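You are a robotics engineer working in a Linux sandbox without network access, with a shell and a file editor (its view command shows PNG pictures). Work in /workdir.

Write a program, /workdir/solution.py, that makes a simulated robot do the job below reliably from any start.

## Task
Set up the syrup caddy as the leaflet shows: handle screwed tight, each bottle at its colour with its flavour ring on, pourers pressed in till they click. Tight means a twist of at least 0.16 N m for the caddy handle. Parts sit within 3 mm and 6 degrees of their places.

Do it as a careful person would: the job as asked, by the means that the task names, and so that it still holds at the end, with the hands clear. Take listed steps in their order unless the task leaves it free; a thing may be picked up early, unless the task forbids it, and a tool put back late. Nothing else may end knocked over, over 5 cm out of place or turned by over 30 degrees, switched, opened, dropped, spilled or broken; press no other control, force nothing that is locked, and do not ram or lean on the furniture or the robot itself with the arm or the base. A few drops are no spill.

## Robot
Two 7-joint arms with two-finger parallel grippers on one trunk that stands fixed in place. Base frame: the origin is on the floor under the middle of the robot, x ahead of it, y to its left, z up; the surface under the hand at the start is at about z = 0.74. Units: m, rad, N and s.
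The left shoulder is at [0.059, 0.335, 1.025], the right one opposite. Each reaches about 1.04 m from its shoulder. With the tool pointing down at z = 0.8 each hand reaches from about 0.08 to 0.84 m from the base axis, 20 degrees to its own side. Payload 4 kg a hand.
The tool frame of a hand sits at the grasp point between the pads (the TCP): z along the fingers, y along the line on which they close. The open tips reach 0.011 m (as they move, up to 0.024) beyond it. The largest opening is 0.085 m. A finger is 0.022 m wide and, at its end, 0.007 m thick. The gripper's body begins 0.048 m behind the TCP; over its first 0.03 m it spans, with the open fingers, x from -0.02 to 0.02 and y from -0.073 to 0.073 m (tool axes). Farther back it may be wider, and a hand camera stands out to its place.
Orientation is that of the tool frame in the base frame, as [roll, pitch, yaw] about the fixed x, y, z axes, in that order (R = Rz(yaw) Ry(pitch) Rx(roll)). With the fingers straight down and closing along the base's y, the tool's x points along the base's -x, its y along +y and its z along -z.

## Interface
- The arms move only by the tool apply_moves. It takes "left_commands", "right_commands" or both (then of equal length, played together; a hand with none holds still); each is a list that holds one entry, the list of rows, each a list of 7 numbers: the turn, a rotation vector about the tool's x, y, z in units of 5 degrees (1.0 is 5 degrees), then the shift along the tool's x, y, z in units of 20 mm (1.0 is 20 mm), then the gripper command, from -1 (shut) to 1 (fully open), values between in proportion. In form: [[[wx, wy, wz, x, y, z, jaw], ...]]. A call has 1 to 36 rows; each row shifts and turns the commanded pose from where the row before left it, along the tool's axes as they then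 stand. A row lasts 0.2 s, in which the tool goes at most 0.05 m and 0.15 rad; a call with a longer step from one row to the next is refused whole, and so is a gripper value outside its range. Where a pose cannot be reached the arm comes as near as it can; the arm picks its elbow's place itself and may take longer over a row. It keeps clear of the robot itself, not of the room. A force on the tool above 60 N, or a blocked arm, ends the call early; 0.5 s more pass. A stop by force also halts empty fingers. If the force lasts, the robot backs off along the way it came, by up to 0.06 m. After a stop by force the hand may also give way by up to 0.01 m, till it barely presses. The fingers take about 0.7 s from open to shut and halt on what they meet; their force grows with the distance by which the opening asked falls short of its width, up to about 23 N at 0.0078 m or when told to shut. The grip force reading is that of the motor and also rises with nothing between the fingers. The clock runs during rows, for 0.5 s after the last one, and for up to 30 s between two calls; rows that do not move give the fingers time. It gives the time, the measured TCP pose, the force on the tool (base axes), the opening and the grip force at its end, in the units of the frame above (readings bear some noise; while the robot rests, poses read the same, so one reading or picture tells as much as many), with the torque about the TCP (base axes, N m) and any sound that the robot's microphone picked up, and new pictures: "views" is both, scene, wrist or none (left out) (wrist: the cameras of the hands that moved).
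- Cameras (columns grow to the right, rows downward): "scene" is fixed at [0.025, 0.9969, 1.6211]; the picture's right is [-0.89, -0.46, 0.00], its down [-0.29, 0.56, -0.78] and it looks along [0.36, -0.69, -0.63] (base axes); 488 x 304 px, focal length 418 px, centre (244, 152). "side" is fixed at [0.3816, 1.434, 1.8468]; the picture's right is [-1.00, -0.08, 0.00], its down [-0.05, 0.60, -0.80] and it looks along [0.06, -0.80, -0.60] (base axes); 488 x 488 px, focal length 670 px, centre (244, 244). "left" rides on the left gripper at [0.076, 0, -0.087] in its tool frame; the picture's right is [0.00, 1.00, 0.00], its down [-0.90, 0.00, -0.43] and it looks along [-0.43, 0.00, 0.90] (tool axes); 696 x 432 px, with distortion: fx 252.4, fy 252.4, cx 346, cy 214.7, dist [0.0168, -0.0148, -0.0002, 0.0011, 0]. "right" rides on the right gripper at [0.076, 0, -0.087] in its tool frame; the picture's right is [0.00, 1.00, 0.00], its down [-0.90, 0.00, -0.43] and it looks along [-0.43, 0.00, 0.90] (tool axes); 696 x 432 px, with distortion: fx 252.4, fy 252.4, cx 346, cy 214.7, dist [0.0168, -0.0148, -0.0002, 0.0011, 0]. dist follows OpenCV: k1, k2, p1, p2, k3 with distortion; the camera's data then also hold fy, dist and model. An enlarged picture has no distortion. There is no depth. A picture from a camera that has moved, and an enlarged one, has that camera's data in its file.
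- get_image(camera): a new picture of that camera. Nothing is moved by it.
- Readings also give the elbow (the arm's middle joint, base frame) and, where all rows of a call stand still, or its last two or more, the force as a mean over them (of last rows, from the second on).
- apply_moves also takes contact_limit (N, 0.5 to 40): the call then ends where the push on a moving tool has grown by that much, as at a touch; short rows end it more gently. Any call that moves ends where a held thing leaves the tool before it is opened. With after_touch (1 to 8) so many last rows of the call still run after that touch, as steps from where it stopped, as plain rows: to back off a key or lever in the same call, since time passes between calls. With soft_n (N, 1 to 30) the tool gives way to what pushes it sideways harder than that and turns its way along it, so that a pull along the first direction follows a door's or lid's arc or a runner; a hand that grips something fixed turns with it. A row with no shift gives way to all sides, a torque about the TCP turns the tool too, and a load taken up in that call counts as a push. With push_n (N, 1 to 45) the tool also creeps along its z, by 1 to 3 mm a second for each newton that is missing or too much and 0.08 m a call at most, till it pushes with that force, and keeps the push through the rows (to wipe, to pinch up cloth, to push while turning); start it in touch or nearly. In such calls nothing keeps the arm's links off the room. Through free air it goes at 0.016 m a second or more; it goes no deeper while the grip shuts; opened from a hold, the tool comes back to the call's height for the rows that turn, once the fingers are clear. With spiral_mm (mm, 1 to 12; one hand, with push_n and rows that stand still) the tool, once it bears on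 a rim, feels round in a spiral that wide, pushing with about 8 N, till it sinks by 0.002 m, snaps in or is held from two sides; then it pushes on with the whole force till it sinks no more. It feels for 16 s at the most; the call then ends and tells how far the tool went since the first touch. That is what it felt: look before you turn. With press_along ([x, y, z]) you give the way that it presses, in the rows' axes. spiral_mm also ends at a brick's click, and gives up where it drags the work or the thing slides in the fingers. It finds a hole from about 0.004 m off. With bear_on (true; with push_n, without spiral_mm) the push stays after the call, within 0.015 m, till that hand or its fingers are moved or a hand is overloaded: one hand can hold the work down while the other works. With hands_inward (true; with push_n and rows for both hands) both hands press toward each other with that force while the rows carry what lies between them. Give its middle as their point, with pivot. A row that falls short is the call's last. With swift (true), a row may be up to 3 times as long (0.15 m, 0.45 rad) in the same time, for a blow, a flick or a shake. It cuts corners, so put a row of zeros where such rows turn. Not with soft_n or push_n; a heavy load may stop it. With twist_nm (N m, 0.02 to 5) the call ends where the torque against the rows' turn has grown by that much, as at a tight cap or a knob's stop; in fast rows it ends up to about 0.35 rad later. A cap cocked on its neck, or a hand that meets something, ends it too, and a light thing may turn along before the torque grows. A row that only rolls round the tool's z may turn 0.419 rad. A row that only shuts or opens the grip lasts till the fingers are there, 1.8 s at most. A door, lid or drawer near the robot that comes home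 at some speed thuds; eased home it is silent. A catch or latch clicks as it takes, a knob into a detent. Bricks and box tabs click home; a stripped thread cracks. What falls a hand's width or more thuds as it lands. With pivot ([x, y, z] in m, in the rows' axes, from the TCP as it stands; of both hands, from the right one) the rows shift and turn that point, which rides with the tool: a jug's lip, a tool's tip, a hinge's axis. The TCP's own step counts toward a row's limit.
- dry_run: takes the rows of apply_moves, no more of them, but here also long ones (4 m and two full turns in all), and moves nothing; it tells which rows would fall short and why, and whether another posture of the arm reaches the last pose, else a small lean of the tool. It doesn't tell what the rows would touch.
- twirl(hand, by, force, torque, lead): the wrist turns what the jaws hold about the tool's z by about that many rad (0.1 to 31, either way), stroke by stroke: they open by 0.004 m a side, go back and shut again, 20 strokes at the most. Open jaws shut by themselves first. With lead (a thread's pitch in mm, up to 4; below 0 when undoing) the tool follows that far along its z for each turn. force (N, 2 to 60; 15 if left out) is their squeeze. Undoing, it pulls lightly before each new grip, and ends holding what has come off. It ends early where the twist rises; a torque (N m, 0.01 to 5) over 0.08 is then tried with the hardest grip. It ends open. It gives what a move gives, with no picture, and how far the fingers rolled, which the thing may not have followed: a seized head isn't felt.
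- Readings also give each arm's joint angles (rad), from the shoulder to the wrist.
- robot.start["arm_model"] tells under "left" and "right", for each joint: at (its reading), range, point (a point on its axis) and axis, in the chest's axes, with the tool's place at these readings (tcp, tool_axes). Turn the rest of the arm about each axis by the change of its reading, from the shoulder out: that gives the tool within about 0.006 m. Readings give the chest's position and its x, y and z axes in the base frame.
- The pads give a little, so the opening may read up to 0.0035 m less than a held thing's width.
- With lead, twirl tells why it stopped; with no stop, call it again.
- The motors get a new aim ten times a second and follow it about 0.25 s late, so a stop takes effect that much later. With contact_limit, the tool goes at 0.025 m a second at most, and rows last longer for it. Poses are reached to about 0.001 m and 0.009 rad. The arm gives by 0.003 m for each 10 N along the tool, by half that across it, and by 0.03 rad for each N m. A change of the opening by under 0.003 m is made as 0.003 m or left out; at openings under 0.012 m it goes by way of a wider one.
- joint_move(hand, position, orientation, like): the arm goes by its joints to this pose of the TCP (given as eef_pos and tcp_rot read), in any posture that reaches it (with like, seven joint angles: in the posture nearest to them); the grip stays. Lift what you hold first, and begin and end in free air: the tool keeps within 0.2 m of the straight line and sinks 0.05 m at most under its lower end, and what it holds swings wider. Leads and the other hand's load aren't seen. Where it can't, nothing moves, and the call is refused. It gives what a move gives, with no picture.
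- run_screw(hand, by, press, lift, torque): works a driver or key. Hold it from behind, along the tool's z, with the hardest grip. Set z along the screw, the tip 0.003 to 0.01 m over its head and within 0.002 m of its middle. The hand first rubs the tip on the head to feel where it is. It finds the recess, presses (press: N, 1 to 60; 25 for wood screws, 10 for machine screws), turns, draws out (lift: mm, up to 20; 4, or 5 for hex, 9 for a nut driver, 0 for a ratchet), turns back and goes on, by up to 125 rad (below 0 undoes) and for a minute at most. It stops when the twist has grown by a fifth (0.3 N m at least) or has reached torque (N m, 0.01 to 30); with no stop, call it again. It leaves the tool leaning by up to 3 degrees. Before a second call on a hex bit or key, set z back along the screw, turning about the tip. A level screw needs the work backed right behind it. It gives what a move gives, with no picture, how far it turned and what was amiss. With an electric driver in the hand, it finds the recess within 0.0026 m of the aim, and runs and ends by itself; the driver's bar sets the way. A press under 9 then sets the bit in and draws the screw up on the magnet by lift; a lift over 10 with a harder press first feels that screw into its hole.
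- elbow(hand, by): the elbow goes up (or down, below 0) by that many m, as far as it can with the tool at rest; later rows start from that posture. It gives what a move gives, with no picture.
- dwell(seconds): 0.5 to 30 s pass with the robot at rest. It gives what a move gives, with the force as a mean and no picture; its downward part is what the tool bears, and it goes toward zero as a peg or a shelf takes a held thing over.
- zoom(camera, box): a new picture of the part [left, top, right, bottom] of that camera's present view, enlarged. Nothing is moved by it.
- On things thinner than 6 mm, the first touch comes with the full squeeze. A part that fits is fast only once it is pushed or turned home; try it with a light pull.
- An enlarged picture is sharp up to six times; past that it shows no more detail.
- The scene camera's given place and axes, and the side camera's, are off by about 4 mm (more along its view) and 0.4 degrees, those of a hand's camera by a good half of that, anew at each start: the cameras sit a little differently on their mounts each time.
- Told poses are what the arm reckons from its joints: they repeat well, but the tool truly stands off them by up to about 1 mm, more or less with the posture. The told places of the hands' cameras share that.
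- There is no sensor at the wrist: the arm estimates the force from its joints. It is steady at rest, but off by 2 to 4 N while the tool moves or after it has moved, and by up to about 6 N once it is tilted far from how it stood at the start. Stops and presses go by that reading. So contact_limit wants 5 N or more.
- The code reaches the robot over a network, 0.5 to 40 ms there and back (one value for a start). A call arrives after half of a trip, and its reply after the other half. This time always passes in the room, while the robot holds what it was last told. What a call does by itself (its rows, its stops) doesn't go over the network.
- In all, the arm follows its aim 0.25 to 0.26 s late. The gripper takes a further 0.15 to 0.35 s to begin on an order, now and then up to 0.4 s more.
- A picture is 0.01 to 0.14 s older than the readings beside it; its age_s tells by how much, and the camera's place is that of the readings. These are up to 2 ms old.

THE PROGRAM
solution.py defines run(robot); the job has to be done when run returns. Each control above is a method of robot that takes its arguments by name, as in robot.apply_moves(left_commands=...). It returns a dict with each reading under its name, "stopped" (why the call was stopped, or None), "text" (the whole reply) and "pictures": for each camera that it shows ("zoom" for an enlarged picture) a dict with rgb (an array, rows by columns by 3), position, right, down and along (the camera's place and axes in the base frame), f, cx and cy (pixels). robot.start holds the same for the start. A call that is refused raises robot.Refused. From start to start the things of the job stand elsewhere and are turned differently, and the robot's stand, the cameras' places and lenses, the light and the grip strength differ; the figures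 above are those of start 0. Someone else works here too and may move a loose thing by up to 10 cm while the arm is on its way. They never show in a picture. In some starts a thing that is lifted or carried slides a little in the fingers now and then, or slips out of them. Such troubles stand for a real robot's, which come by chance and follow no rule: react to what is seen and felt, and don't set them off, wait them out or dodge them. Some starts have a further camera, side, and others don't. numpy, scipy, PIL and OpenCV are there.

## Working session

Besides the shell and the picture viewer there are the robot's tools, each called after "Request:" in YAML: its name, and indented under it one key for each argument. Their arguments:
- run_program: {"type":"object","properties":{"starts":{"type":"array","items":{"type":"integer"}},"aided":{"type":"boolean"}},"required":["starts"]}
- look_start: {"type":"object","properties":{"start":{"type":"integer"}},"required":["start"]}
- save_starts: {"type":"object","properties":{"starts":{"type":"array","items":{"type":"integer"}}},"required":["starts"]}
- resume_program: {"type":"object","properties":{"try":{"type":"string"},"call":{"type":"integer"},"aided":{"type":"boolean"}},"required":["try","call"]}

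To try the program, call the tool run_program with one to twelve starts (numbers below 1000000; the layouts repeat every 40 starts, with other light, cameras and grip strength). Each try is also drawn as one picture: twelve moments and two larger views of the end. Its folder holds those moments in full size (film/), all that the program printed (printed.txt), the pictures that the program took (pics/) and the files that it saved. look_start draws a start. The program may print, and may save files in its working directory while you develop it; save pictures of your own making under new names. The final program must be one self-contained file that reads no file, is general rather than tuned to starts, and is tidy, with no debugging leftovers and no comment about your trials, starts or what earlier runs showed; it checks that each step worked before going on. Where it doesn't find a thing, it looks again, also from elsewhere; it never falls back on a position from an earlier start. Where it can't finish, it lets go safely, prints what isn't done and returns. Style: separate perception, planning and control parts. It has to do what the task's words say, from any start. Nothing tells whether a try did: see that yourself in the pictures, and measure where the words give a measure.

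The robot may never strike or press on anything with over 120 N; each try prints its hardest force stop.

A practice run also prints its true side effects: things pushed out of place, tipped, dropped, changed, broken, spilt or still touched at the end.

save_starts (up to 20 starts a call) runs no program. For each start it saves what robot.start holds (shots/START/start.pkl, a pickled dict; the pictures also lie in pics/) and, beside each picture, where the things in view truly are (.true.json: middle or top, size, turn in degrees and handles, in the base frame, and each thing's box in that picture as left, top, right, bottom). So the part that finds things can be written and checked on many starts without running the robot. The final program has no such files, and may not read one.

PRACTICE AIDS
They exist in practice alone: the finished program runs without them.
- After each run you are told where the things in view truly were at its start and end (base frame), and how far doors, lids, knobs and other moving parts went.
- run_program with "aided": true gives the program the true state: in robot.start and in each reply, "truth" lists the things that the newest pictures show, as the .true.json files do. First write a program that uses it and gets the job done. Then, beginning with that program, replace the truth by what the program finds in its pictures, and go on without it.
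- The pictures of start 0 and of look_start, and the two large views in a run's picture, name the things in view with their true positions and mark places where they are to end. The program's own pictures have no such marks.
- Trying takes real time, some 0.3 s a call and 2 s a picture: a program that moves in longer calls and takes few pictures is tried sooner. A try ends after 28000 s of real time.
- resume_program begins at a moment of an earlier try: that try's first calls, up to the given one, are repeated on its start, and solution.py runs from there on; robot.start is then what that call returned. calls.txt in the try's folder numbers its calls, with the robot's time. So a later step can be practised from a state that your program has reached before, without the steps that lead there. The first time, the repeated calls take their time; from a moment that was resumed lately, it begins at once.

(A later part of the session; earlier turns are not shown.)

```bash
cd /workdir; cat src/22_scene.py src/31_space.py src/32_plan.py
```

```text
PARTS = {"handle": HANDLE,
         **{f"{flavour} ring": RINGS[flavour] for flavour in FLAVOURS},
         **{f"{flavour} bottle": BOTTLES[flavour] for flavour in FLAVOURS},
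         **{f"pourer {number}": POURER for number in (1, 2, 3, 4)}}
FIXTURES = {"bottle board": (BOTTLE_BOARD, (0.03, 0.28, 0.0)),
            "pourer board": (POURER_BOARD, (0.04, -0.27, 0.0)),
            "leaflet": (LEAFLET, (0.2, 0.0, 0.0))}
PAINT_HEIGHTS = {"handle": (0.154, 0.015), "ring": (0.01, 0.022, 0.034),
                 "bottle": (0.022, 0.04, 0.06), "pourer": (0.013, 0.024, 0.035)}
MOUTHS = {"handle": (STUD_TOP, STUD_TOP - CUP_FLOOR), "bottle": (CUP_RIM, CUP_RIM - CUP_FLOOR),
          "ring": (CUP_FLOOR + BOTTLE_TOP, BOTTLE_TOP - RING_SEAT), "pourer": (CUP_FLOOR + BOTTLE_TOP, STEM)}
COMFORT = {"board": 0.003, "leaflet": 0.015}


@dataclass
class Socket:
    """Where a part is to sit, how deep it goes in (nothing on the bare table), and whether its turn counts."""

    pose: np.ndarray
    depth: float = 0.0
    keyed: bool = False


class Scene:
    """What is known of the table: the things by name, one that is only suspected, and the room about them."""

    def __init__(self):
        self.things, self.suspect, self.flavours, self.origin = {}, None, list(FLAVOURS), None
        self.room = [box((0.15, 1.3), (-1.0, 1.2), (0.6, TABLE_Z), "room")]

    def furnish(self, caddy):
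        """Add the wall at the table's right end and the shelf over its back, with a margin."""
        self.things["caddy"], self.origin = caddy, caddy.pose[:3, 3]
        x, y, _ = self.origin
        self.room += [box((-0.5, 1.3), (y - 1.0, y - 0.66), (0.6, 2.0), "room"),
                      box((x + 0.08, x + 0.6), (-1.0, 1.2), (1.34, 1.42), "room"),
                      box((x + 0.43, x + 0.6), (-1.0, 1.2), (0.6, 2.0), "room")]

    def obstacles(self, *without):
        """Solids, each with the gap that a hand should like to keep from it."""
        return [(solid, 0.003) for solid in self.room] + [
            (thing.solid, COMFORT.get(thing.model.kind, 0.01))
            for name, thing in self.things.items() if name not in without]

    def around(self, *without):
        return Solid.union([solid for solid, _ in self.obstacles(*without)])

    def level_under(self, point):
        """The height of the board or table under a point."""
        boards = [place(inverse(thing.pose), point) for thing in self.things.values() if thing.model.kind == "board"]
        return TABLE_Z + BOARD_TOP * any((np.abs(local[:2]) < BOARD_HALVES).all() for local in boards)

    def is_another(self, name, thing):
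        """Whether a thing that was taken for the named part is known under another name."""
        return any(other != name and known.model.kind == thing.model.kind
                   and np.linalg.norm(known.middle - thing.middle) < 0.02 for other, known in self.things.items())

    def on_caddy(self, name):
        x, y, z = place(inverse(self.things["caddy"].pose), self.things[name].pose[:3, 3])
        return name in PARTS and abs(x) < 0.03 and abs(y) < 0.126 and z > 0.012

    def update(self, name, thing):
        """Take in a new sight of a thing; what stands on the caddy goes along with it."""
        if name == "caddy":
            motion = thing.pose @ inverse(self.things[name].pose)
            for rider in [self.things[other] for other in self.things if self.on_caddy(other)]:
                rider.pose = motion @ rider.pose
        self.things[name] = thing

    def search_points(self, name, centre, reach):
        """The places at which a part's paint might show, apart from those that other things explain."""
        model = PARTS[name]
        points = lattice(reach, 0.005, PAINT_HEIGHTS[model.kind]) + (*centre[:2], TABLE_Z)
        points = points[(points[:, 0] > self.origin[0] - 0.34) & (points[:, 0] < self.origin[0] + 0.4)]
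        for other, thing in self.things.items():
            alike = thing.solid.only(np.isin(thing.model.solid.paints, ("white", "label", model.tone)))
            if other != name and len(alike.paints):
                points = points[alike.distances(points).min(0) > 0.01]
        return points

    def socket(self, kind, flavour=None):
        """The place of the handle, or of one flavour's bottle, ring or pourer."""
        y = CUP_PLACES[self.flavours.index(flavour)] if flavour else 0.0
        mouth, depth = MOUTHS[kind]
        return Socket(self.things["caddy"].pose @ frame((0.0, y, mouth - depth)), depth, keyed=kind == "pourer")


FREE_AIR = 0.02
STRETCH = (0.30, 0.728)


def balls_at(points, radius=0.0):
    points = np.asarray(points, float)
    return np.concatenate([points, np.full(points.shape[:-1] + (1,), radius)], -1)


def carried(poses, balls):
    """The balls of a shape at each of the tool's poses."""
    radii = np.broadcast_to(balls[:, 3:], (len(poses), len(balls), 1))
    return np.concatenate([place(poses, balls[:, :3]), radii], -1)


@functools.lru_cache
def empty_hand(opening, closing=0.0):
    """Balls that cover the hand, its camera and wrist, and what the tips gain in closing by so much."""
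    gripper = Solid.union(gripper_blocks(opening))
    pads = gripper.at(frame((tip_depth(opening - closing) - tip_depth(opening)) * Z))
    bulk = Solid.union([cone(-0.14, -0.078, 0.0425, "hand"),
                        box((-0.058, -0.03), (-0.02, 0.02), (-0.117, -0.08), "hand"),
                        box((0.03, 0.1), (-0.022, 0.022), (-0.12, -0.08), "hand"),
                        box((0.03, 0.088), (-0.045, 0.045), (-0.175, -0.142), "hand")])
    return np.r_[balls_at(gripper.only(gripper.paints == "black").surface(0.008)),
                 balls_at(pads.only(pads.styles == "full").surface(0.012)),
                 balls_at(gripper.only(gripper.paints == "hand").surface(0.016), 0.001),
                 balls_at(bulk.surface(0.022), 0.005),
                 balls_at(np.arange(-0.14, -0.33, -0.03)[:, None] * Z, 0.054)]


def laden_hand(width, model, in_hand):
    return np.r_[empty_hand(width), balls_at(place(in_hand, model.hull))]


class Space:
    """Where one arm may go among obstacles, each given with the gap that it likes to be kept."""

    def __init__(self, arm, obstacles):
        self.arm = arm
        self.solids, self.comfort = [o[0] for o in obstacles], np.array([o[1] for o in obstacles])

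    def gaps(self, balls, cap=FREE_AIR + 0.005):
        return np.stack([solid.least_gaps(balls, cap) for solid in self.solids], -1)

    def crowding(self, gaps):
        """A cost for passing near things, endless for touching them."""
        return np.where(gaps.min(-1) < 0.0004, np.inf, 2 * (ramp(gaps / self.comfort, 1, 0) ** 2).sum(-1))

    def within_reach(self, poses):
        wrists = poses[:, :3, 3] - self.arm.lengths[2] * poses[:, :3, 2]
        spans = np.linalg.norm(wrists - self.arm.shoulder, axis=1)
        return (spans > STRETCH[0]) & (spans < STRETCH[1])

    def strain(self, joints, miss):
        """A cost for postures near joint limits, singular ones, obstacles and the robot's own middle."""
        links = self.arm.links(joints)
        room, gaps = self.arm.room(joints), self.gaps(links, 0.04).min(1)
        wrist_out = np.linalg.norm(links[:, -1, :2], axis=1)
        cost = (ramp(room, 0.5, 0.1) ** 2 + ramp(np.abs(joints[:, 5]), 0.5, 0.15) ** 2 + ramp(gaps, 0.04, 0.01) ** 2
                + 0.5 * ramp(np.abs(joints[:, 4]), 1.3, 2.6) + 2 * ramp(wrist_out, 0.15, 0.0))
        return np.where((miss < 0.001) & (room > 0.1) & (gaps > 0.01), cost, np.inf)

    def postures(self, poses, near):
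        """For each pose, the easiest posture and its cost."""
        swivels = np.tile(rad([0, -15, 15, -30, 30, -50, 50]), 2)
        every, flipped = np.tile(swivels, len(poses)), np.tile(np.arange(14) > 6, len(poses))
        joints, miss = self.arm.solve(np.repeat(poses, 14, 0), every, flipped)
        cost = (self.strain(joints, miss) + 0.8 * every**2 + 0.12 * np.abs(joints - near).max(1)).reshape(-1, 14)
        return joints.reshape(-1, 14, 7)[np.arange(len(poses)), cost.argmin(1)], cost.min(1)

    def appraise(self, poses, rise, shape, near):
        """Costs of working at the poses, and the postures at the given rise above them."""
        costs, joints = np.full(len(poses), np.inf), np.zeros((len(poses), 7))
        above = shifted(poses, rise * Z)
        left = np.flatnonzero(self.within_reach(poses) & self.within_reach(above))
        if len(left):
            gaps = [self.gaps(carried(shifted(poses[left], h * Z), shape), self.comfort.max())
                    for h in np.linspace(0, rise, 3 if rise else 1)]
            costs[left] = self.crowding(np.min(gaps, 0))
            left = np.flatnonzero(np.isfinite(costs))
        if len(left):
            joints[left], strain = self.postures(above[left], near)
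            lower = self.strain(*self.arm.follow(joints[left], poses[left]))
            costs[left] += np.maximum(strain, lower)
        return costs, joints

    def corridor(self, pose, joints, shape):
        """The best straight way from a pose into free air: its end's pose and posture, or None."""
        start = self.gaps(carried(pose[None], shape))[0]
        if start.min() >= FREE_AIR:
            return pose, joints
        ways = np.array([Z] + [about(Z, bearing) @ about(Y, slope) @ Z for slope in rad([25, 50, 80])
                               for bearing in rad(np.arange(0, 360, 45))])
        costs, best = 0.3 * (1 - ways[:, 2]), (np.inf, None)
        for length in (0.008, 0.016, 0.028, 0.04, 0.055, 0.07, 0.09, 0.11, 0.13, 0.15, 0.18):
            left = np.flatnonzero(costs + 3 * length < best[0])
            if not len(left):
                break
            poses = shifted(pose, length * ways[left])
            gaps = self.gaps(carried(poses, shape))
            costs[left] += 0.5 * self.crowding(np.where(gaps >= start - 0.0002, np.maximum(gaps, 0.001), gaps))
            ends, miss = self.arm.follow(np.tile(joints, (len(left), 1)), poses, 5)
            costs[left[(miss > 0.001) | (self.arm.room(ends) < 0.06) | ~self.within_reach(poses)]] = np.inf
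            totals = np.where(gaps.min(1) >= FREE_AIR, costs[left] + 3 * length, np.inf)
            if totals.min() < best[0]:
                best = totals.min(), (poses[totals.argmin()], ends[totals.argmin()])
        return best[1]

    def _passable(self, start, end, shape, upright, margin, extra):
        steps = np.linspace(0, 1, 3 + int(np.abs(end - start).max() / 0.04))[:, None]
        joints = start + steps * (end - start)
        tools = self.arm.forward(joints)[0]
        path = tools[:, :3, 3]
        stray = np.linalg.norm(path - path[0] - steps * (path[-1] - path[0]), axis=1).max()
        if stray > 0.16 or path[:, 2].min() < min(path[0, 2], path[-1, 2]) - 0.04:
            return False
        if upright is not None:
            tilts = tilt_of(tools @ upright)
            if tilts.max() > max(tilts[0], tilts[-1]) + rad(25):
                return False
        away = np.minimum(*(np.linalg.norm(path - path[i], axis=1) for i in (0, -1)))
        needed = margin + extra * ramp(away, 0.02, 0.1)
        return ((self.gaps(self.arm.links(joints), 0.04).min(1) > 0.005).all()
                and (self.gaps(carried(tools, shape), 0.04).min(1) > needed).all())

    def _detours(self, joints):
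        """Postures near one, with the tool higher up or nearer to the shoulder."""
        tool = self.arm.forward(joints[None])[0][0]
        inward = unit((self.arm.shoulder - tool[:3, 3]) * (1, 1, 0))
        moves = np.array([up * Z + back * way for up, back, way in (
            (0.04, 0.0, X), (0.09, 0.0, X), (0.05, 0.04, inward), (0.12, 0.08, inward), (0.2, 0.1, inward),
            (0.02, 0.1, -X), (0.06, 0.2, -X), (0.02, 0.18, inward), (0.15, 0.2, inward))])
        moved, miss = self.arm.follow(np.tile(joints, (len(moves), 1)), shifted(tool, moves), 6)
        return list(moved[(miss < 0.002) & (self.arm.room(moved) > 0.1)])

    def route(self, start, goal, shape, home, upright=None):
        """Postures to pass through by straight joint moves, the goal last, or None."""
        middle = (start + goal) / 2
        nodes = [start, goal, middle, home, np.r_[home[:6], start[6]], np.r_[home[:6], goal[6]]]
        nodes = np.array(nodes + [posture for base in (start, goal, middle, home) for posture in self._detours(base)])
        room = self.gaps(carried(self.arm.forward(nodes)[0], shape), 0.04).min(1)
        margin = min(0.014, room[:2].min() - 0.003)
        for extra in (0.012, 0.0):
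            useful = (room > margin + extra) | (np.arange(len(nodes)) < 2)
            path = shortest_path(nodes[useful], lambda a, b: self._passable(a, b, shape, upright, margin, extra))
            if path is not None:
                return path
        return None


def shortest_path(nodes, passable):
    """The nodes that lead from the first to the second; links are only tested when they are wanted."""
    steps = np.abs(nodes[:, None] - nodes)
    lengths, checked = steps.max(-1) + 0.1 * steps.sum(-1) + 0.4, set()
    while True:
        distances, before = dijkstra(lengths, indices=0, return_predecessors=True)
        if np.isinf(distances[1]):
            return None
        path = [1]
        while path[0] != 0:
            path.insert(0, before[path[0]])
        for link in zip(path, path[1:]):
            if link not in checked and not passable(*nodes[list(link)]):
                lengths[link] = lengths[link[::-1]] = np.inf
                break
            checked.add(link)
        else:
            return nodes[path[1:]]


SPINS = rad(np.arange(0, 360, 10))
JAW_PLAY = 0.012
HOVER = 0.014
CAMERA = np.array([0.076, 0.0, -0.087])


@dataclass(frozen=True)
class Grip:
    """A way to hold a part: where on its axis, how far the finger tips pass that point, at what leans."""

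    height: float
    width: float
    bite: float
    leans: tuple
    give: float = 0.0035
    for_mounting: bool = True
    for_standing: bool = True

    def grasps(self, spins, lean=0.0, share=1.0):
        """Tool poses in the part's frame."""
        axes = about(Z, spins) @ about(Y, rad(lean)) @ DOWN
        return frame(self.height * Z, axes) @ frame((share * self.bite - tip_depth(self.width)) * Z)

    def fits(self, opening):
        """Whether shut fingers are as far apart as this hold would have them."""
        return -self.give - 0.002 < opening - self.width < 0.003

    @property
    def open_shape(self):
        return empty_hand(self.width + JAW_PLAY, JAW_PLAY)


GRIPS = {"handle": [Grip(0.143, 0.031, 0.012, (0, 10, 20, 45, 60, 75, 90, 105)),
                    Grip(0.09, 0.01, 0.005, (75, 90, 105), for_mounting=False)],
         "bottle": [Grip(0.104, 0.0246, 0.011, (0, 10, 20, 30, 40)),
                    Grip(0.056, 0.044, 0.010, (45, 60, 75, 90, 105, 120), for_mounting=False)],
         "ring": [Grip(0.009, 0.041, 0.006, (0, 10, 20, 30, 45, 60, 75, 90)),
                  Grip(0.006, 0.041, 0.006, (135, 150, 160), for_mounting=False, for_standing=False)],
         "pourer": [Grip(0.022, 0.0296, 0.003, (0, 10, 20, 30), give=0.008),
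                    Grip(0.022, 0.0296, 0.007, (45, 60, 75, 90, 105, 120, 135), give=0.008, for_standing=False)]}


@dataclass
class Visit:
    """The way in to a working pose: from free air to a point above it, then straight down."""

    side: str
    grip: Grip
    pose: np.ndarray
    rise: float
    outer: np.ndarray
    joints: np.ndarray


def awkwardness(poses):
    """A cost for a tool that leans, or whose fingers do not close level."""
    lean, skew = np.pi - tilt_of(poses), np.abs(np.pi / 2 - np.arccos(np.clip(poses[:, 2, 1], -1, 1)))
    return np.where((lean < rad(100)) & (skew < rad(35)), 0.9 * lean + 0.5 * lean**2 + 2 * skew, np.inf)


class Choices:
    """The tool poses at which one arm could take or leave a part, with their costs."""

    def __init__(self, planner, side, name, thing, grip, grasps, rise, near, laden_first):
        self.side, self.grip, self.rise, self.poses = side, grip, rise, thing.pose @ grasps
        self.empty = planner.space(side, name, extra=[(thing.solid, 0.004)]), grip.open_shape
        self.laden = planner.space(side, name), laden_hand(grip.width, thing.model, inverse(grasps[0]))
        self.passes = [self.laden, self.empty] if laden_first else [self.empty, self.laden]
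        self.costs, self.joints, self.found = awkwardness(self.poses), np.zeros((len(grasps), 7)), {}
        left = np.isfinite(self.costs)
        costs, self.joints[left] = self.empty[0].appraise(self.poses[left], rise, grip.open_shape, near)
        self.costs[left] += costs + planner.whim(len(costs))
        left = np.isfinite(self.costs)
        eyes = place(shifted(self.poses[left], rise * Z), CAMERA)
        sights = balls_at(np.linspace(eyes, thing.middle + laden_first * rise * Z, 12, axis=1))
        self.costs[left] += 0.8 * (self.laden[0].gaps(sights).min(1) < 0.003)

    def visit(self, index):
        """The way in to one of the poses, if there is a way in and a way out."""
        if index not in self.found:
            inner = shifted(self.poses[index], self.rise * Z)
            ways = [space.corridor(inner, self.joints[index], shape) for space, shape in self.passes]
            self.found[index] = all(ways) and Visit(self.side, self.grip, self.poses[index], self.rise, *ways[0])
        if not self.found[index]:
            self.costs[index] = np.inf
        return self.found[index]

    def best(self):
        while np.isfinite(self.costs.min()):
            if self.visit(self.costs.argmin()):
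                return self.visit(self.costs.argmin())
        return None


class Planner:
    """Chooses hands, grasps, postures and viewpoints for the scene as it is known."""

    def __init__(self, arms, scene):
        self.arms, self.scene, self.homes = arms, scene, {}
        self.variety, self.random = 0.0, np.random.default_rng(0)
        for side, arm in arms.items():
            pose = frame((0.37, 1.15 * arm.shoulder[1], 1.05), DOWN)
            self.homes[side] = np.r_[arm.solve(pose[None], np.zeros(1), np.zeros(1, bool))[0][0, :6], 1.5]
        self.parked = {side: arm.solid(self.homes[side]) for side, arm in arms.items()}

    def whim(self, count):
        """Extra costs that make a renewed try differ from the one that failed."""
        return self.variety * self.random.random(count)

    def space(self, side, *without, extra=(), other=None):
        other = other or next(solid for key, solid in self.parked.items() if key != side)
        suspect = [(self.scene.suspect.solid, 0.01)] if self.scene.suspect else []
        return Space(self.arms[side], self.scene.obstacles(*without) + [(other, 0.02), *suspect, *extra])

    def viewpoint(self, point, distance, bearing, tilt, hands, ignore=None, apart_from=()):
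        """The side, tool pose and posture for a clear look at a point from about the given way.

        The hands come as side: (joints, opening, cost of using it).
        """
        grid = np.meshgrid(np.arange(-105, 106, 15), [12, 25, 38, 52], [-60, -30, 0, 30, 60])
        bearings, tilts, rolls = (rad(values.ravel()) for values in grid)
        axes = about(Z, bearings) @ about(Y, -tilts) @ about(Z, rolls) @ about(Y, rad(12)) @ DOWN
        sights = axes @ about(Y, rad(-12))[:, 2]
        poses = frame(point - distance * sights - axes @ CAMERA, axes)
        wanted = about(Z, bearing) @ about(Y, -tilt) @ -Z
        costs = 2 * np.arccos(np.clip(sights @ wanted, -1, 1)) + 0.3 * np.abs(rolls)
        for eye in apart_from:
            costs += 2 * ramp(sights @ unit(point - eye), np.cos(rad(40)), 1.0)
        if ignore:
            around = self.scene.around(ignore)
            for target in point + 0.012 * np.array([X, -X, Y, -Y, Z]):
                costs += 0.5 * (around.first_hits(target, -sights)[0] < distance)
        best = (np.inf, None)
        for side, (joints, opening, extra) in sorted(hands.items(), key=lambda item: item[1][2]):
            space = self.space(side)
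            left = np.flatnonzero((costs + extra < best[0]) & space.within_reach(poses))
            left = left[np.argsort(costs[left])][:48]
            if len(left):
                postures, strain = space.postures(poses[left], joints)
                clear = space.gaps(carried(poses[left], empty_hand(opening)), 0.04).min(1) > 0.035
                totals = np.where(clear, costs[left] + strain + extra + self.whim(len(left)), np.inf)
                if totals.min() < best[0]:
                    best = totals.min(), (side, poses[left[totals.argmin()]], postures[totals.argmin()])
        return best[1]

    def _styles(self, thing, sockets):
        """Each way to hold a part for each socket, with the least that it can cost."""
        spins = SPINS + heading_of(thing.pose[2, :2])
        grips = [grip for grip in GRIPS[thing.model.kind] if grip.for_standing or tilt_of(thing.pose) > rad(20)]
        for grip, socket, share in itertools.product(grips, sockets, (1.0, 0.6, 0.25)):
            for lean in {sign * lean for lean in grip.leans for sign in (-1, 1)}:
                grasps = grip.grasps(spins, lean, share)
                own = 1.2 * (1 - share) + self.whim(1)[0]
                least = own + awkwardness(thing.pose @ grasps).min() + awkwardness(socket.pose @ grasps).min()
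                if np.isfinite(least) and (grip.for_mounting or not socket.depth):
                    yield least, own, grip, grasps, socket

    def pick_rise(self, thing, grip):
        top = place(thing.pose, thing.model.hull)[:, 2].max()
        return max(0.035, top - place(thing.pose, grip.height * Z)[2] + 0.025)

    def transfer(self, name, sockets, limit=np.inf):
        """The best visit for picking a part up so that it can go to one of the sockets, and that socket."""
        thing, best, picks = self.scene.things[name], (limit, None), {}
        for least, own, grip, grasps, socket in sorted(self._styles(thing, sockets), key=lambda style: style[0]):
            if least + 0.5 > best[0]:
                break
            for side, home in self.homes.items():
                key, rise = (side, grasps.tobytes()), self.pick_rise(thing, grip)
                if key not in picks:
                    picks[key] = Choices(self, side, name, thing, grip, grasps, rise, home, False)
                pick = picks[key]
                if own + pick.costs.min() + awkwardness(socket.pose @ grasps).min() >= best[0]:
                    continue
                put = Choices(self, side, name, Thing(thing.model, socket.pose), grip, grasps,
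                              socket.depth + HOVER, home, True)
                extra = own + 0.12 * np.abs(pick.joints[:, None] - put.joints).max(-1)
                extra += socket.keyed * 1.5 * (1 - np.eye(len(SPINS)))
                while (table := extra + pick.costs[:, None] + put.costs).min() < best[0]:
                    i, k = np.unravel_index(table.argmin(), table.shape)
                    if pick.visit(i) and put.visit(k):
                        best = table[i, k], (pick.visit(i), socket)
        return best[1]

    def placing(self, side, load, socket, near):
        """The best visit for putting a held part into a socket."""
        grasps = frame(axes=about(Z, SPINS)) @ inverse(load.in_hand)
        put = Choices(self, side, load.name, Thing(load.model, socket.pose), load.grip, grasps,
                      socket.depth + HOVER, near, True)
        put.costs[1:] += 1.5 * socket.keyed
        return put.best()

    def free_spots(self, name, near, lying):
        """A few sockets on the bare table in front, where a part can wait for a better grasp."""
        model, caddy = PARTS[name], self.scene.things["caddy"].pose[:3, 3]
        points = lattice((0.12, 0.42), 0.03) + (0.47, caddy[1], TABLE_Z + 0.01)
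        things = Solid.union([thing.solid for other, thing in self.scene.things.items() if other != name])
        room = things.distances(points).min(0) - model.radius * lying
        points = points[(room > 0.045) & (points[:, 0] > self.scene.origin[0] - 0.25)]
        costs = (np.abs(points[:, 1] - (near[1] + caddy[1]) / 2) + np.abs(points[:, 0] - 0.47)
                 - 2 * np.minimum(things.distances(points).min(0), 0.1) + 0.1 * self.whim(len(points)))
        spots, headings = [], (90, -90) if lying and model.kind == "ring" else (0,)
        while len(spots) < 3 and np.isfinite(costs.min(initial=np.inf)):
            spots.append(points[costs.argmin()])
            costs[np.linalg.norm(points - spots[-1], axis=1) < 0.1] = np.inf
        return [Socket(model.resting(spot, about(Z, rad(heading)) @ about(Y, -np.pi / 2 * lying), TABLE_Z))
                for spot in spots for heading in headings]

    def twisting(self, name, angle):
        """The best visit for turning a mounted part about its axis from above, and how far it can turn."""
        thing, best = self.scene.things[name], (np.inf, None)
        grip = GRIPS[thing.model.kind][0]
        steps = int(np.ceil(abs(angle) / SPINS[1]))
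        for (side, home), lean in itertools.product(self.homes.items(), (0, -10, 10) if angle else (0,)):
            choices = Choices(self, side, name, thing, grip, grip.grasps(SPINS, lean), 0.03, home, False)
            choices.passes = [choices.empty]
            runs = np.arange(len(SPINS))[:, None] + int(np.sign(angle)) * np.arange(steps + 1)
            arm = self.arms[side]
            roll = np.eye(7)[6] * SPINS[1] * np.sign(arm.forward(home[None])[2][0, 6, 2])
            for index in np.flatnonzero(np.isfinite(choices.costs)):
                costs = np.maximum.accumulate(choices.costs[runs[index] % len(SPINS)])
                costs[arm.room(choices.joints[index] + np.outer(runs[index] - index, roll)) < 0.25] = np.inf
                costs[:-1] += 3 + 0.3 * np.arange(steps, 0, -1)
                costs[0] = np.inf if steps else costs[0]
                if costs.min() < best[0] and choices.visit(index):
                    reach = np.sign(angle) * min(abs(angle), costs.argmin() * SPINS[1])
                    best = costs.min(), (choices.visit(index), reach)
        return best[1]
```

```bash
cd /workdir; cat src/42_handler.py src/50_job.py
```

```text
EMPTY, OVERRUN = 0.003, 0.016


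def seating_pose(tool, in_hand, socket):
    """The tool pose, near the given one, that puts a held part on its socket's seat."""
    axes = (tool @ in_hand)[:3, :3]
    axes = swing_to(axes[:, 2], socket.pose[:3, 2]) @ axes
    if socket.keyed and abs(heading_of(socket.pose[:3, :3].T @ axes[:, 0])) < rad(12):
        axes = socket.pose[:3, :3]
    return frame(socket.pose[:3, 3], axes) @ inverse(in_hand)


class Handler:
    """Picks parts up and puts them down, looking and feeling at each stage."""

    def __init__(self, hands, scene, planner, mover, scout):
        self.hands, self.scene, self.planner, self.mover, self.scout = hands, scene, planner, mover, scout

    def check_hold(self, hand):
        """A part that has left the fingers is noted as being on the table under them."""
        load = hand.load
        if hand.width < EMPTY:
            below = np.r_[place(hand.pose @ load.in_hand, load.model.middle)[:2], TABLE_Z]
            self.scene.things[load.name], hand.load = Thing(load.model, frame(below)), None
            raise Trouble(f"the {load.name} slipped out of the fingers")

    def glance(self, hand, name):
        """A part as it shows from where the hand is, or None if its place is out of view."""
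        believed = self.scene.things[name]
        view = hand.close_view(place(believed.pose, believed.model.hull), 0.012)
        views = facing([view], believed.model, believed.pose)
        return followed(believed, views, self.scene.around(name)) if views else None

    def _keep_sight(self, hand, name):
        found = self.glance(hand, name)
        if found and found.match < GLIMPSED:
            raise Trouble(f"the {name} is no longer where it was")
        if found:
            self.scene.update(name, found)

    def take_hold(self, name, visit):
        """Go to a part, see that it is still there, and shut the fingers on it."""
        hand, grip = self.hands[visit.side], visit.grip
        planned = place(self.scene.things[name].pose, grip.height * Z)
        self.mover.withdraw(hand)
        hand.set_opening(grip.width + JAW_PLAY)
        self.mover.go(hand, visit.outer, visit.joints)
        if gap(visit.outer, visit.pose)[0] > visit.rise + 0.02:
            self._keep_sight(hand, name)
        hand.slide(shifted(visit.pose, visit.rise * Z), limit=TOUCH + 2)
        self._keep_sight(hand, name)
        pose = shifted(visit.pose, place(self.scene.things[name].pose, grip.height * Z) - planned)
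        hand.slide(shifted(pose, visit.rise * Z), tolerance=0.001)
        hand.slide(pose, 0.005, TOUCH, tolerance=0.001)
        hand.set_opening(0.0)
        if not grip.fits(hand.width):
            hand.set_opening(grip.width + JAW_PLAY)
            raise Trouble(f"the fingers missed the {name}")
        return hand

    def pick(self, name, visit):
        """Take hold of a part and lift it; the shutting fingers have centred it between them."""
        hand = self.take_hold(name, visit)
        thing = self.scene.things.pop(name)
        in_hand = inverse(hand.pose) @ thing.pose
        held_at = place(in_hand, visit.grip.height * Z) * (1, 0, 1)
        axes = swing_to(in_hand[:3, 2], unit(in_hand[:3, 2] * (1, 0, 1))) @ in_hand[:3, :3]
        hand.load = Load(name, thing.model, visit.grip, frame(held_at - visit.grip.height * axes[:, 2], axes))
        hand.slide(shifted(hand.pose, visit.rise * Z), 0.01)
        self._sight_load(hand)
        return hand

    def release(self, hand, grip, rise):
        hand.set_opening(grip.width + JAW_PLAY)
        hand.slide(shifted(hand.pose, rise * Z), 0.01)

    def let_go(self, hand, rise):
        """Leave the held part where it is and rise from it."""
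        load, hand.load = hand.load, None
        self.scene.things[load.name] = Thing(load.model, hand.pose @ load.in_hand)
        self.release(hand, load.grip, rise)

    def _sight_load(self, hand):
        """Measure how the part lies in the fingers."""
        self.check_hold(hand)
        load = hand.load
        view = hand.close_view(place(hand.pose @ load.in_hand, load.model.hull), 0.012)
        self.check_hold(hand)
        if 0.002 < load.grip.width - hand.width < load.grip.give and load.model is POURER:
            view = view.widened(hand.pose, load.grip.width, hand.width)
        in_hand, match = fit_held(load.model, load.in_hand, hand.pose, view, self.scene.around())
        if match > GLIMPSED:
            load.in_hand = in_hand

    def _sight_caddy(self, hand):
        """Measure where the caddy stands from where the laden hand is; false if it should show and does not."""
        caddy, load = self.scene.things["caddy"], hand.load
        views = facing([hand.close_view(place(caddy.pose, CADDY.skin), 0.004)], CADDY, caddy.pose)
        around = Solid.union([self.scene.around("caddy"), load.model.solid.at(hand.pose @ load.in_hand)])
        found = followed(caddy, views, around)
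        if found.match > GLIMPSED:
            self.scene.update("caddy", found)
        return found.match > GLIMPSED or not views

    def _lower(self, hand, seated):
        """Go down till the part bears on something, and tell how far it then is above its seat."""
        for _ in range(3):
            start = hand.pose[2, 3]
            hand.push(shifted(hand.pose, (seated[2, 3] - OVERRUN - start) * Z), 0.002, TOUCH)
            if hand.pose[2, 3] - seated[2, 3] < 0.004 or start - hand.pose[2, 3] < 0.001:
                break
        self.check_hold(hand)
        return hand.pose[2, 3] - seated[2, 3]

    def _insert(self, hand, socket):
        """Line the part up over its socket and lower it onto the seat, feeling for the hole if need be."""
        seated, clicks = seating_pose(hand.pose, hand.load.in_hand, socket), hand.clicks
        hand.slide(shifted(seated, (socket.depth + 0.006) * Z), 0.005, TOUCH, tolerance=0.0007)
        left = self._lower(hand, seated)
        if left > 0.6 * socket.depth > 0:
            hand.feel_for_hole(9)
            left = self._lower(hand, seated)
        return 0.003 - OVERRUN < left < 0.6 * socket.depth or hand.clicks > clicks or not socket.depth

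    def _seat(self, hand, visit, find_socket, wary):
        """Close in on a socket and seat the part; false where what is seen calls for a new plan."""
        for tries in range(4):
            self._sight_load(hand)
            if find_socket().depth and not hand.load.grip.fits(hand.width):
                raise Trouble(f"the {hand.load.name} has slid in the fingers")
            if find_socket().depth and not self._sight_caddy(hand) and wary:
                self.mover.withdraw(hand)
                self.scout.look_at_caddy()
                return False
            seated = seating_pose(visit.pose, hand.load.in_hand, find_socket())
            if np.greater(gap(seated, visit.pose), (0.015, rad(15))).any():
                return False
            if not tries:
                hand.slide(shifted(seated, visit.rise * Z), 0.01, TOUCH + 2)
            elif self._insert(hand, find_socket()):
                return True
            else:
                hand.slide(shifted(hand.pose, (seated[2, 3] + visit.rise - hand.pose[2, 3]) * Z), 0.01)
        raise Trouble(f"the {hand.load.name} would not go in")

    def put(self, hand, find_socket):
        """Carry the held part to a socket and seat it there; the fingers stay shut."""
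        for plans in range(5):
            visit = self.planner.placing(hand.side, hand.load, find_socket(), hand.joints)
            if not visit:
                break
            self.mover.go(hand, visit.outer, visit.joints)
            if self._seat(hand, visit, find_socket, wary=plans < 2):
                return visit
        raise Trouble(f"no way was found to put the {hand.load.name} in its place")

    def press(self, hand):
        hand.push(shifted(hand.pose, -0.025 * Z), 0.0007, PRESS)

    def back_off(self, hand):
        """Open fingers that carry nothing, and rise a little, feeling the way."""
        if not hand.load and not hand.opening:
            hand.set_opening(min(hand.width + JAW_PLAY, FULL_OPENING))
        if hand.pose[2, 3] < TABLE_Z + 0.27:
            hand.push(shifted(hand.pose, 0.04 * Z), 0.005, TOUCH + 2)
        if hand.load:
            self.check_hold(hand)

    def set_down(self, hand):
        """Leave a held part safely on the bare table."""
        if not hand.load:
            return
        name = hand.load.name
        for lying in (True, False) if hand.load.model.kind in ("handle", "pourer") else (False, True):
            for socket in self.planner.free_spots(name, hand.pose[:3, 3], lying):
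                if hand.load and self.planner.placing(hand.side, hand.load, socket, hand.joints):
                    with contextlib.suppress(Trouble):
                        self.let_go(hand, self.put(hand, lambda: socket).rise + 0.02)
        if hand.load:
            self._set_down_anyhow(hand)

    def _set_down_anyhow(self, hand):
        """Lower a part over a bare spot with the fingers pointing down, however it hangs in them."""
        load = hand.load
        with contextlib.suppress(Trouble):
            self.mover.park(hand)
            for socket in self.planner.free_spots(load.name, hand.pose[:3, 3], True)[:1]:
                way = place(socket.pose, load.model.middle) - place(hand.pose @ load.in_hand, load.model.middle)
                hand.slide(shifted(hand.pose, way * (1, 1, 0)), limit=TOUCH + 2)
        hand.push(shifted(hand.pose, (TABLE_Z - hand.pose[2, 3]) * Z), 0.01, TOUCH)
        self.let_go(hand, 0.05)


# ======================================================================================
# The job
# ======================================================================================

TRIES = 6
OFF_SEAT, ON_SEAT, SPOUT_TOLERANCE = 0.007, 0.002, rad(2.5)
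RUN_DOWN_TORQUE, TIGHT_TORQUE = 0.12, 0.32


def seat_error(thing, socket):
    """How far a part is beside its seat and above it, or endless values if it leans."""
    offset = thing.pose[:3, 3] - socket.pose[:3, 3]
    return (np.linalg.norm(offset[:2]), abs(offset[2])) if tilt_of(thing.pose) < rad(8) else (np.inf, np.inf)


def spout_error(thing, socket):
    """The angle by which a part has to be turned on its seat."""
    return socket.keyed * wrapped(heading_of(socket.pose[:3, 0]) - heading_of(thing.pose[:3, 0]))


class Job:
    """The leaflet's steps in their order, each checked and tried again where it failed."""

    def __init__(self, robot):
        readings, start = dict(robot.start), robot.start
        chest = frame(start["chest position"], np.array(start["chest axes"]).T)
        self.hands = {side: Hand(robot, readings, side) for side in SIDES}
        self.scene = Scene()
        self.planner = Planner({side: Arm(start["arm_model"][side], chest) for side in SIDES}, self.scene)
        self.mover = Mover(self.hands, self.planner)
        self.scout = Scout(self.hands, self.scene, self.planner, self.mover)
        self.handler = Handler(self.hands, self.scene, self.planner, self.mover, self.scout)
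        self.start_pictures = start["pictures"]
        self.fast, self.pourers, self.done = set(), {}, set()

    def open_steps(self):
        """The steps that are not done yet; the inner cups come before the outer ones."""
        order = [self.scene.flavours[cup] for cup in (1, 2, 0, 3)]
        steps = [("handle", None), *itertools.product(("bottle", "ring", "pourer"), order)]
        return [step for step in steps if step not in self.done]

    def do(self):
        for hand in self.hands.values():
            hand.calibrate()
        self.scout.take_stock([hand.view_of(self.start_pictures[side]) for side, hand in self.hands.items()])
        self._work_through()
        for _ in range(2):
            self._review()
            if not self.open_steps():
                break
            self._work_through()

    def _work_through(self):
        for kind, flavour in self.open_steps():
            before = {"ring": "bottle", "pourer": "ring"}.get(kind)
            if not before or (before, flavour) in self.done:
                self._persist(kind, flavour)

    def _review(self):
        """Look over the whole caddy; steps whose parts do not show in their places are opened again."""
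        views = self.scout.look_at_caddy()
        for kind, flavour in list(self.done):
            name = self._name(kind, flavour)
            found = followed(self.scene.things[name], views, self.scene.around(name))
            if found.match < GLIMPSED or max(seat_error(found, self.scene.socket(kind, flavour))) > OFF_SEAT:
                self.done.remove((kind, flavour))

    def _persist(self, kind, flavour):
        failures = 0
        for _ in range(2 * TRIES):
            self.planner.variety = 0.4 * failures
            try:
                if self._advance(kind, flavour):
                    self.done.add((kind, flavour))
                    break
            except Trouble as trouble:
                print(f"{flavour or 'caddy'} {kind}: {trouble}")
                failures += TRIES if isinstance(trouble, Missing) else 1
                self.make_safe()
                if failures >= TRIES:
                    break
        self.planner.variety = 0.0

    def _name(self, kind, flavour):
        """The part for a step; the pourers are all alike, and the standing, near ones go first."""
        if kind != "pourer":
            return f"{flavour} {kind}" if flavour else kind
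        if flavour not in self.pourers:
            free = [name for name in PARTS if PARTS[name] is POURER and name not in self.pourers.values()]
            self.pourers[flavour] = min(free, key=lambda name: (
                (tilt_of(self.scene.things[name].pose) > rad(20), self.scene.things[name].pose[0, 3])
                if name in self.scene.things else (2, 0.0)))
        return self.pourers[flavour]

    def _advance(self, kind, flavour):
        """Look at a part and do the next thing that it needs; true once it needs nothing."""
        name, find_socket = self._name(kind, flavour), functools.partial(self.scene.socket, kind, flavour)
        thing = self.scout.locate(name, mounted=name in self.fast)
        pose, (beside, above) = thing.pose, seat_error(thing, find_socket())
        if above < OFF_SEAT < beside < 0.11:
            self.scout.look_at_caddy()
            thing.pose = pose
        if max(seat_error(thing, find_socket())) < OFF_SEAT:
            thing.pose = spun(find_socket().pose, -spout_error(thing, find_socket()))
        elif name in self.fast:
            raise Trouble(f"the {name} is fast but not in its place")
        action = self._need(name, find_socket())
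        if action:
            hand = action(name, find_socket)
            return not self._need(name, find_socket()) and self._shows_seated(hand, name, find_socket())
        return True

    def _need(self, name, socket):
        """What is to be done next with a part, as far as it is known, or None."""
        thing = self.scene.things[name]
        if name not in self.fast:
            if max(seat_error(thing, socket)) > OFF_SEAT:
                return self._bring
            return {"handle": self._screw_tight, "pourer": self._finish_pourer}.get(thing.model.kind)
        return self._finish_pourer if abs(spout_error(thing, socket)) > SPOUT_TOLERANCE else None

    def _shows_seated(self, hand, name, socket):
        """Whether one picture shows a part right on its seat; it takes two to tell a spout's turn."""
        self.scene.things[name].pose = socket.pose
        found = not socket.keyed and self.handler.glance(hand, name)
        return bool(found) and found.match > SEEN and max(seat_error(found, socket)) < ON_SEAT

    def _bring(self, name, find_socket):
        """Take a part to its socket, or else to a spot from which that can be done."""
        thing = self.scene.things[name]
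        plan = self.planner.transfer(name, [find_socket()])
        for lying in (True,) if thing.model.kind in ("handle", "pourer") else (False, True):
            plan = plan or self.planner.transfer(name, self.planner.free_spots(name, thing.middle, lying))
        if not plan:
            raise Trouble(f"no grasp was found for the {name}")
        visit, socket = plan
        hand = self.handler.pick(name, visit)
        with self._listening(hand, name):
            visit = self.handler.put(hand, find_socket if socket.depth else lambda: socket)
            if socket.keyed:
                self.handler.press(hand)
            self.handler.let_go(hand, visit.rise)
        return hand

    @contextlib.contextmanager
    def _listening(self, hand, name):
        """A pourer that is heard to click while the hand works on it is fast."""
        clicks = hand.clicks
        try:
            yield
        finally:
            if hand.clicks > clicks and PARTS[name] is POURER:
                self.fast.add(name)

    def _take_from_above(self, name, angle):
        plan = self.planner.twisting(name, angle)
        if not plan:
            raise Trouble(f"the {name} cannot be reached from above")
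        return self.handler.take_hold(name, plan[0]), *plan

    def _screw_tight(self, name, _):
        """Run the handle down till it has stopped twice, then twist it till the torque is felt."""
        hand, visit, _ = self._take_from_above(name, 0.0)
        runs = (hand.run_down(RUN_DOWN_TORQUE)["stopped"] for _ in range(6))
        if len(list(itertools.islice(filter(None, runs), 2))) == 2:
            hand.set_opening(0.0)
            if any([hand.twist(TIGHT_TORQUE) for _ in range(2)]):
                self.fast.add(name)
        self.handler.release(hand, visit.grip, 0.04)
        return hand

    def _finish_pourer(self, name, find_socket):
        """Turn the spout toward the labels, and press the pourer in if it has not clicked."""
        hand, visit, angle = self._take_from_above(name, spout_error(self.scene.things[name], find_socket()))
        thing = self.scene.things[name]
        axis = frame(thing.pose[:3, 3])
        with self._listening(hand, name):
            for part in np.diff(np.linspace(0, angle, 2 + int(abs(angle) / 0.5))):
                motion = spun(axis, part) @ inverse(axis)
                hand.slide(motion @ hand.pose)
                thing.pose = motion @ thing.pose
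            if name not in self.fast:
                self.handler.press(hand)
            self.handler.release(hand, visit.grip, visit.rise)
        return hand

    def make_safe(self):
        """Back off, put down what is held, and bring the open hands into free air."""
        for hand in self.hands.values():
            for measure in (self.handler.back_off, self.handler.set_down, self.mover.withdraw):
                with contextlib.suppress(Trouble):
                    measure(hand)

    def finish(self):
        self.make_safe()
        for hand in self.hands.values():
            with contextlib.suppress(Trouble):
                self.mover.park(hand)
        undone = [f"{flavour or 'caddy'} {kind}" for kind, flavour in self.open_steps()]
        print("Not done: " + ", ".join(undone) if undone else "The caddy is set up.")


def run(robot):
    job = Job(robot)
    try:
        job.do()
    except Trouble as trouble:
        print(trouble)
    finally:
        job.finish()
```

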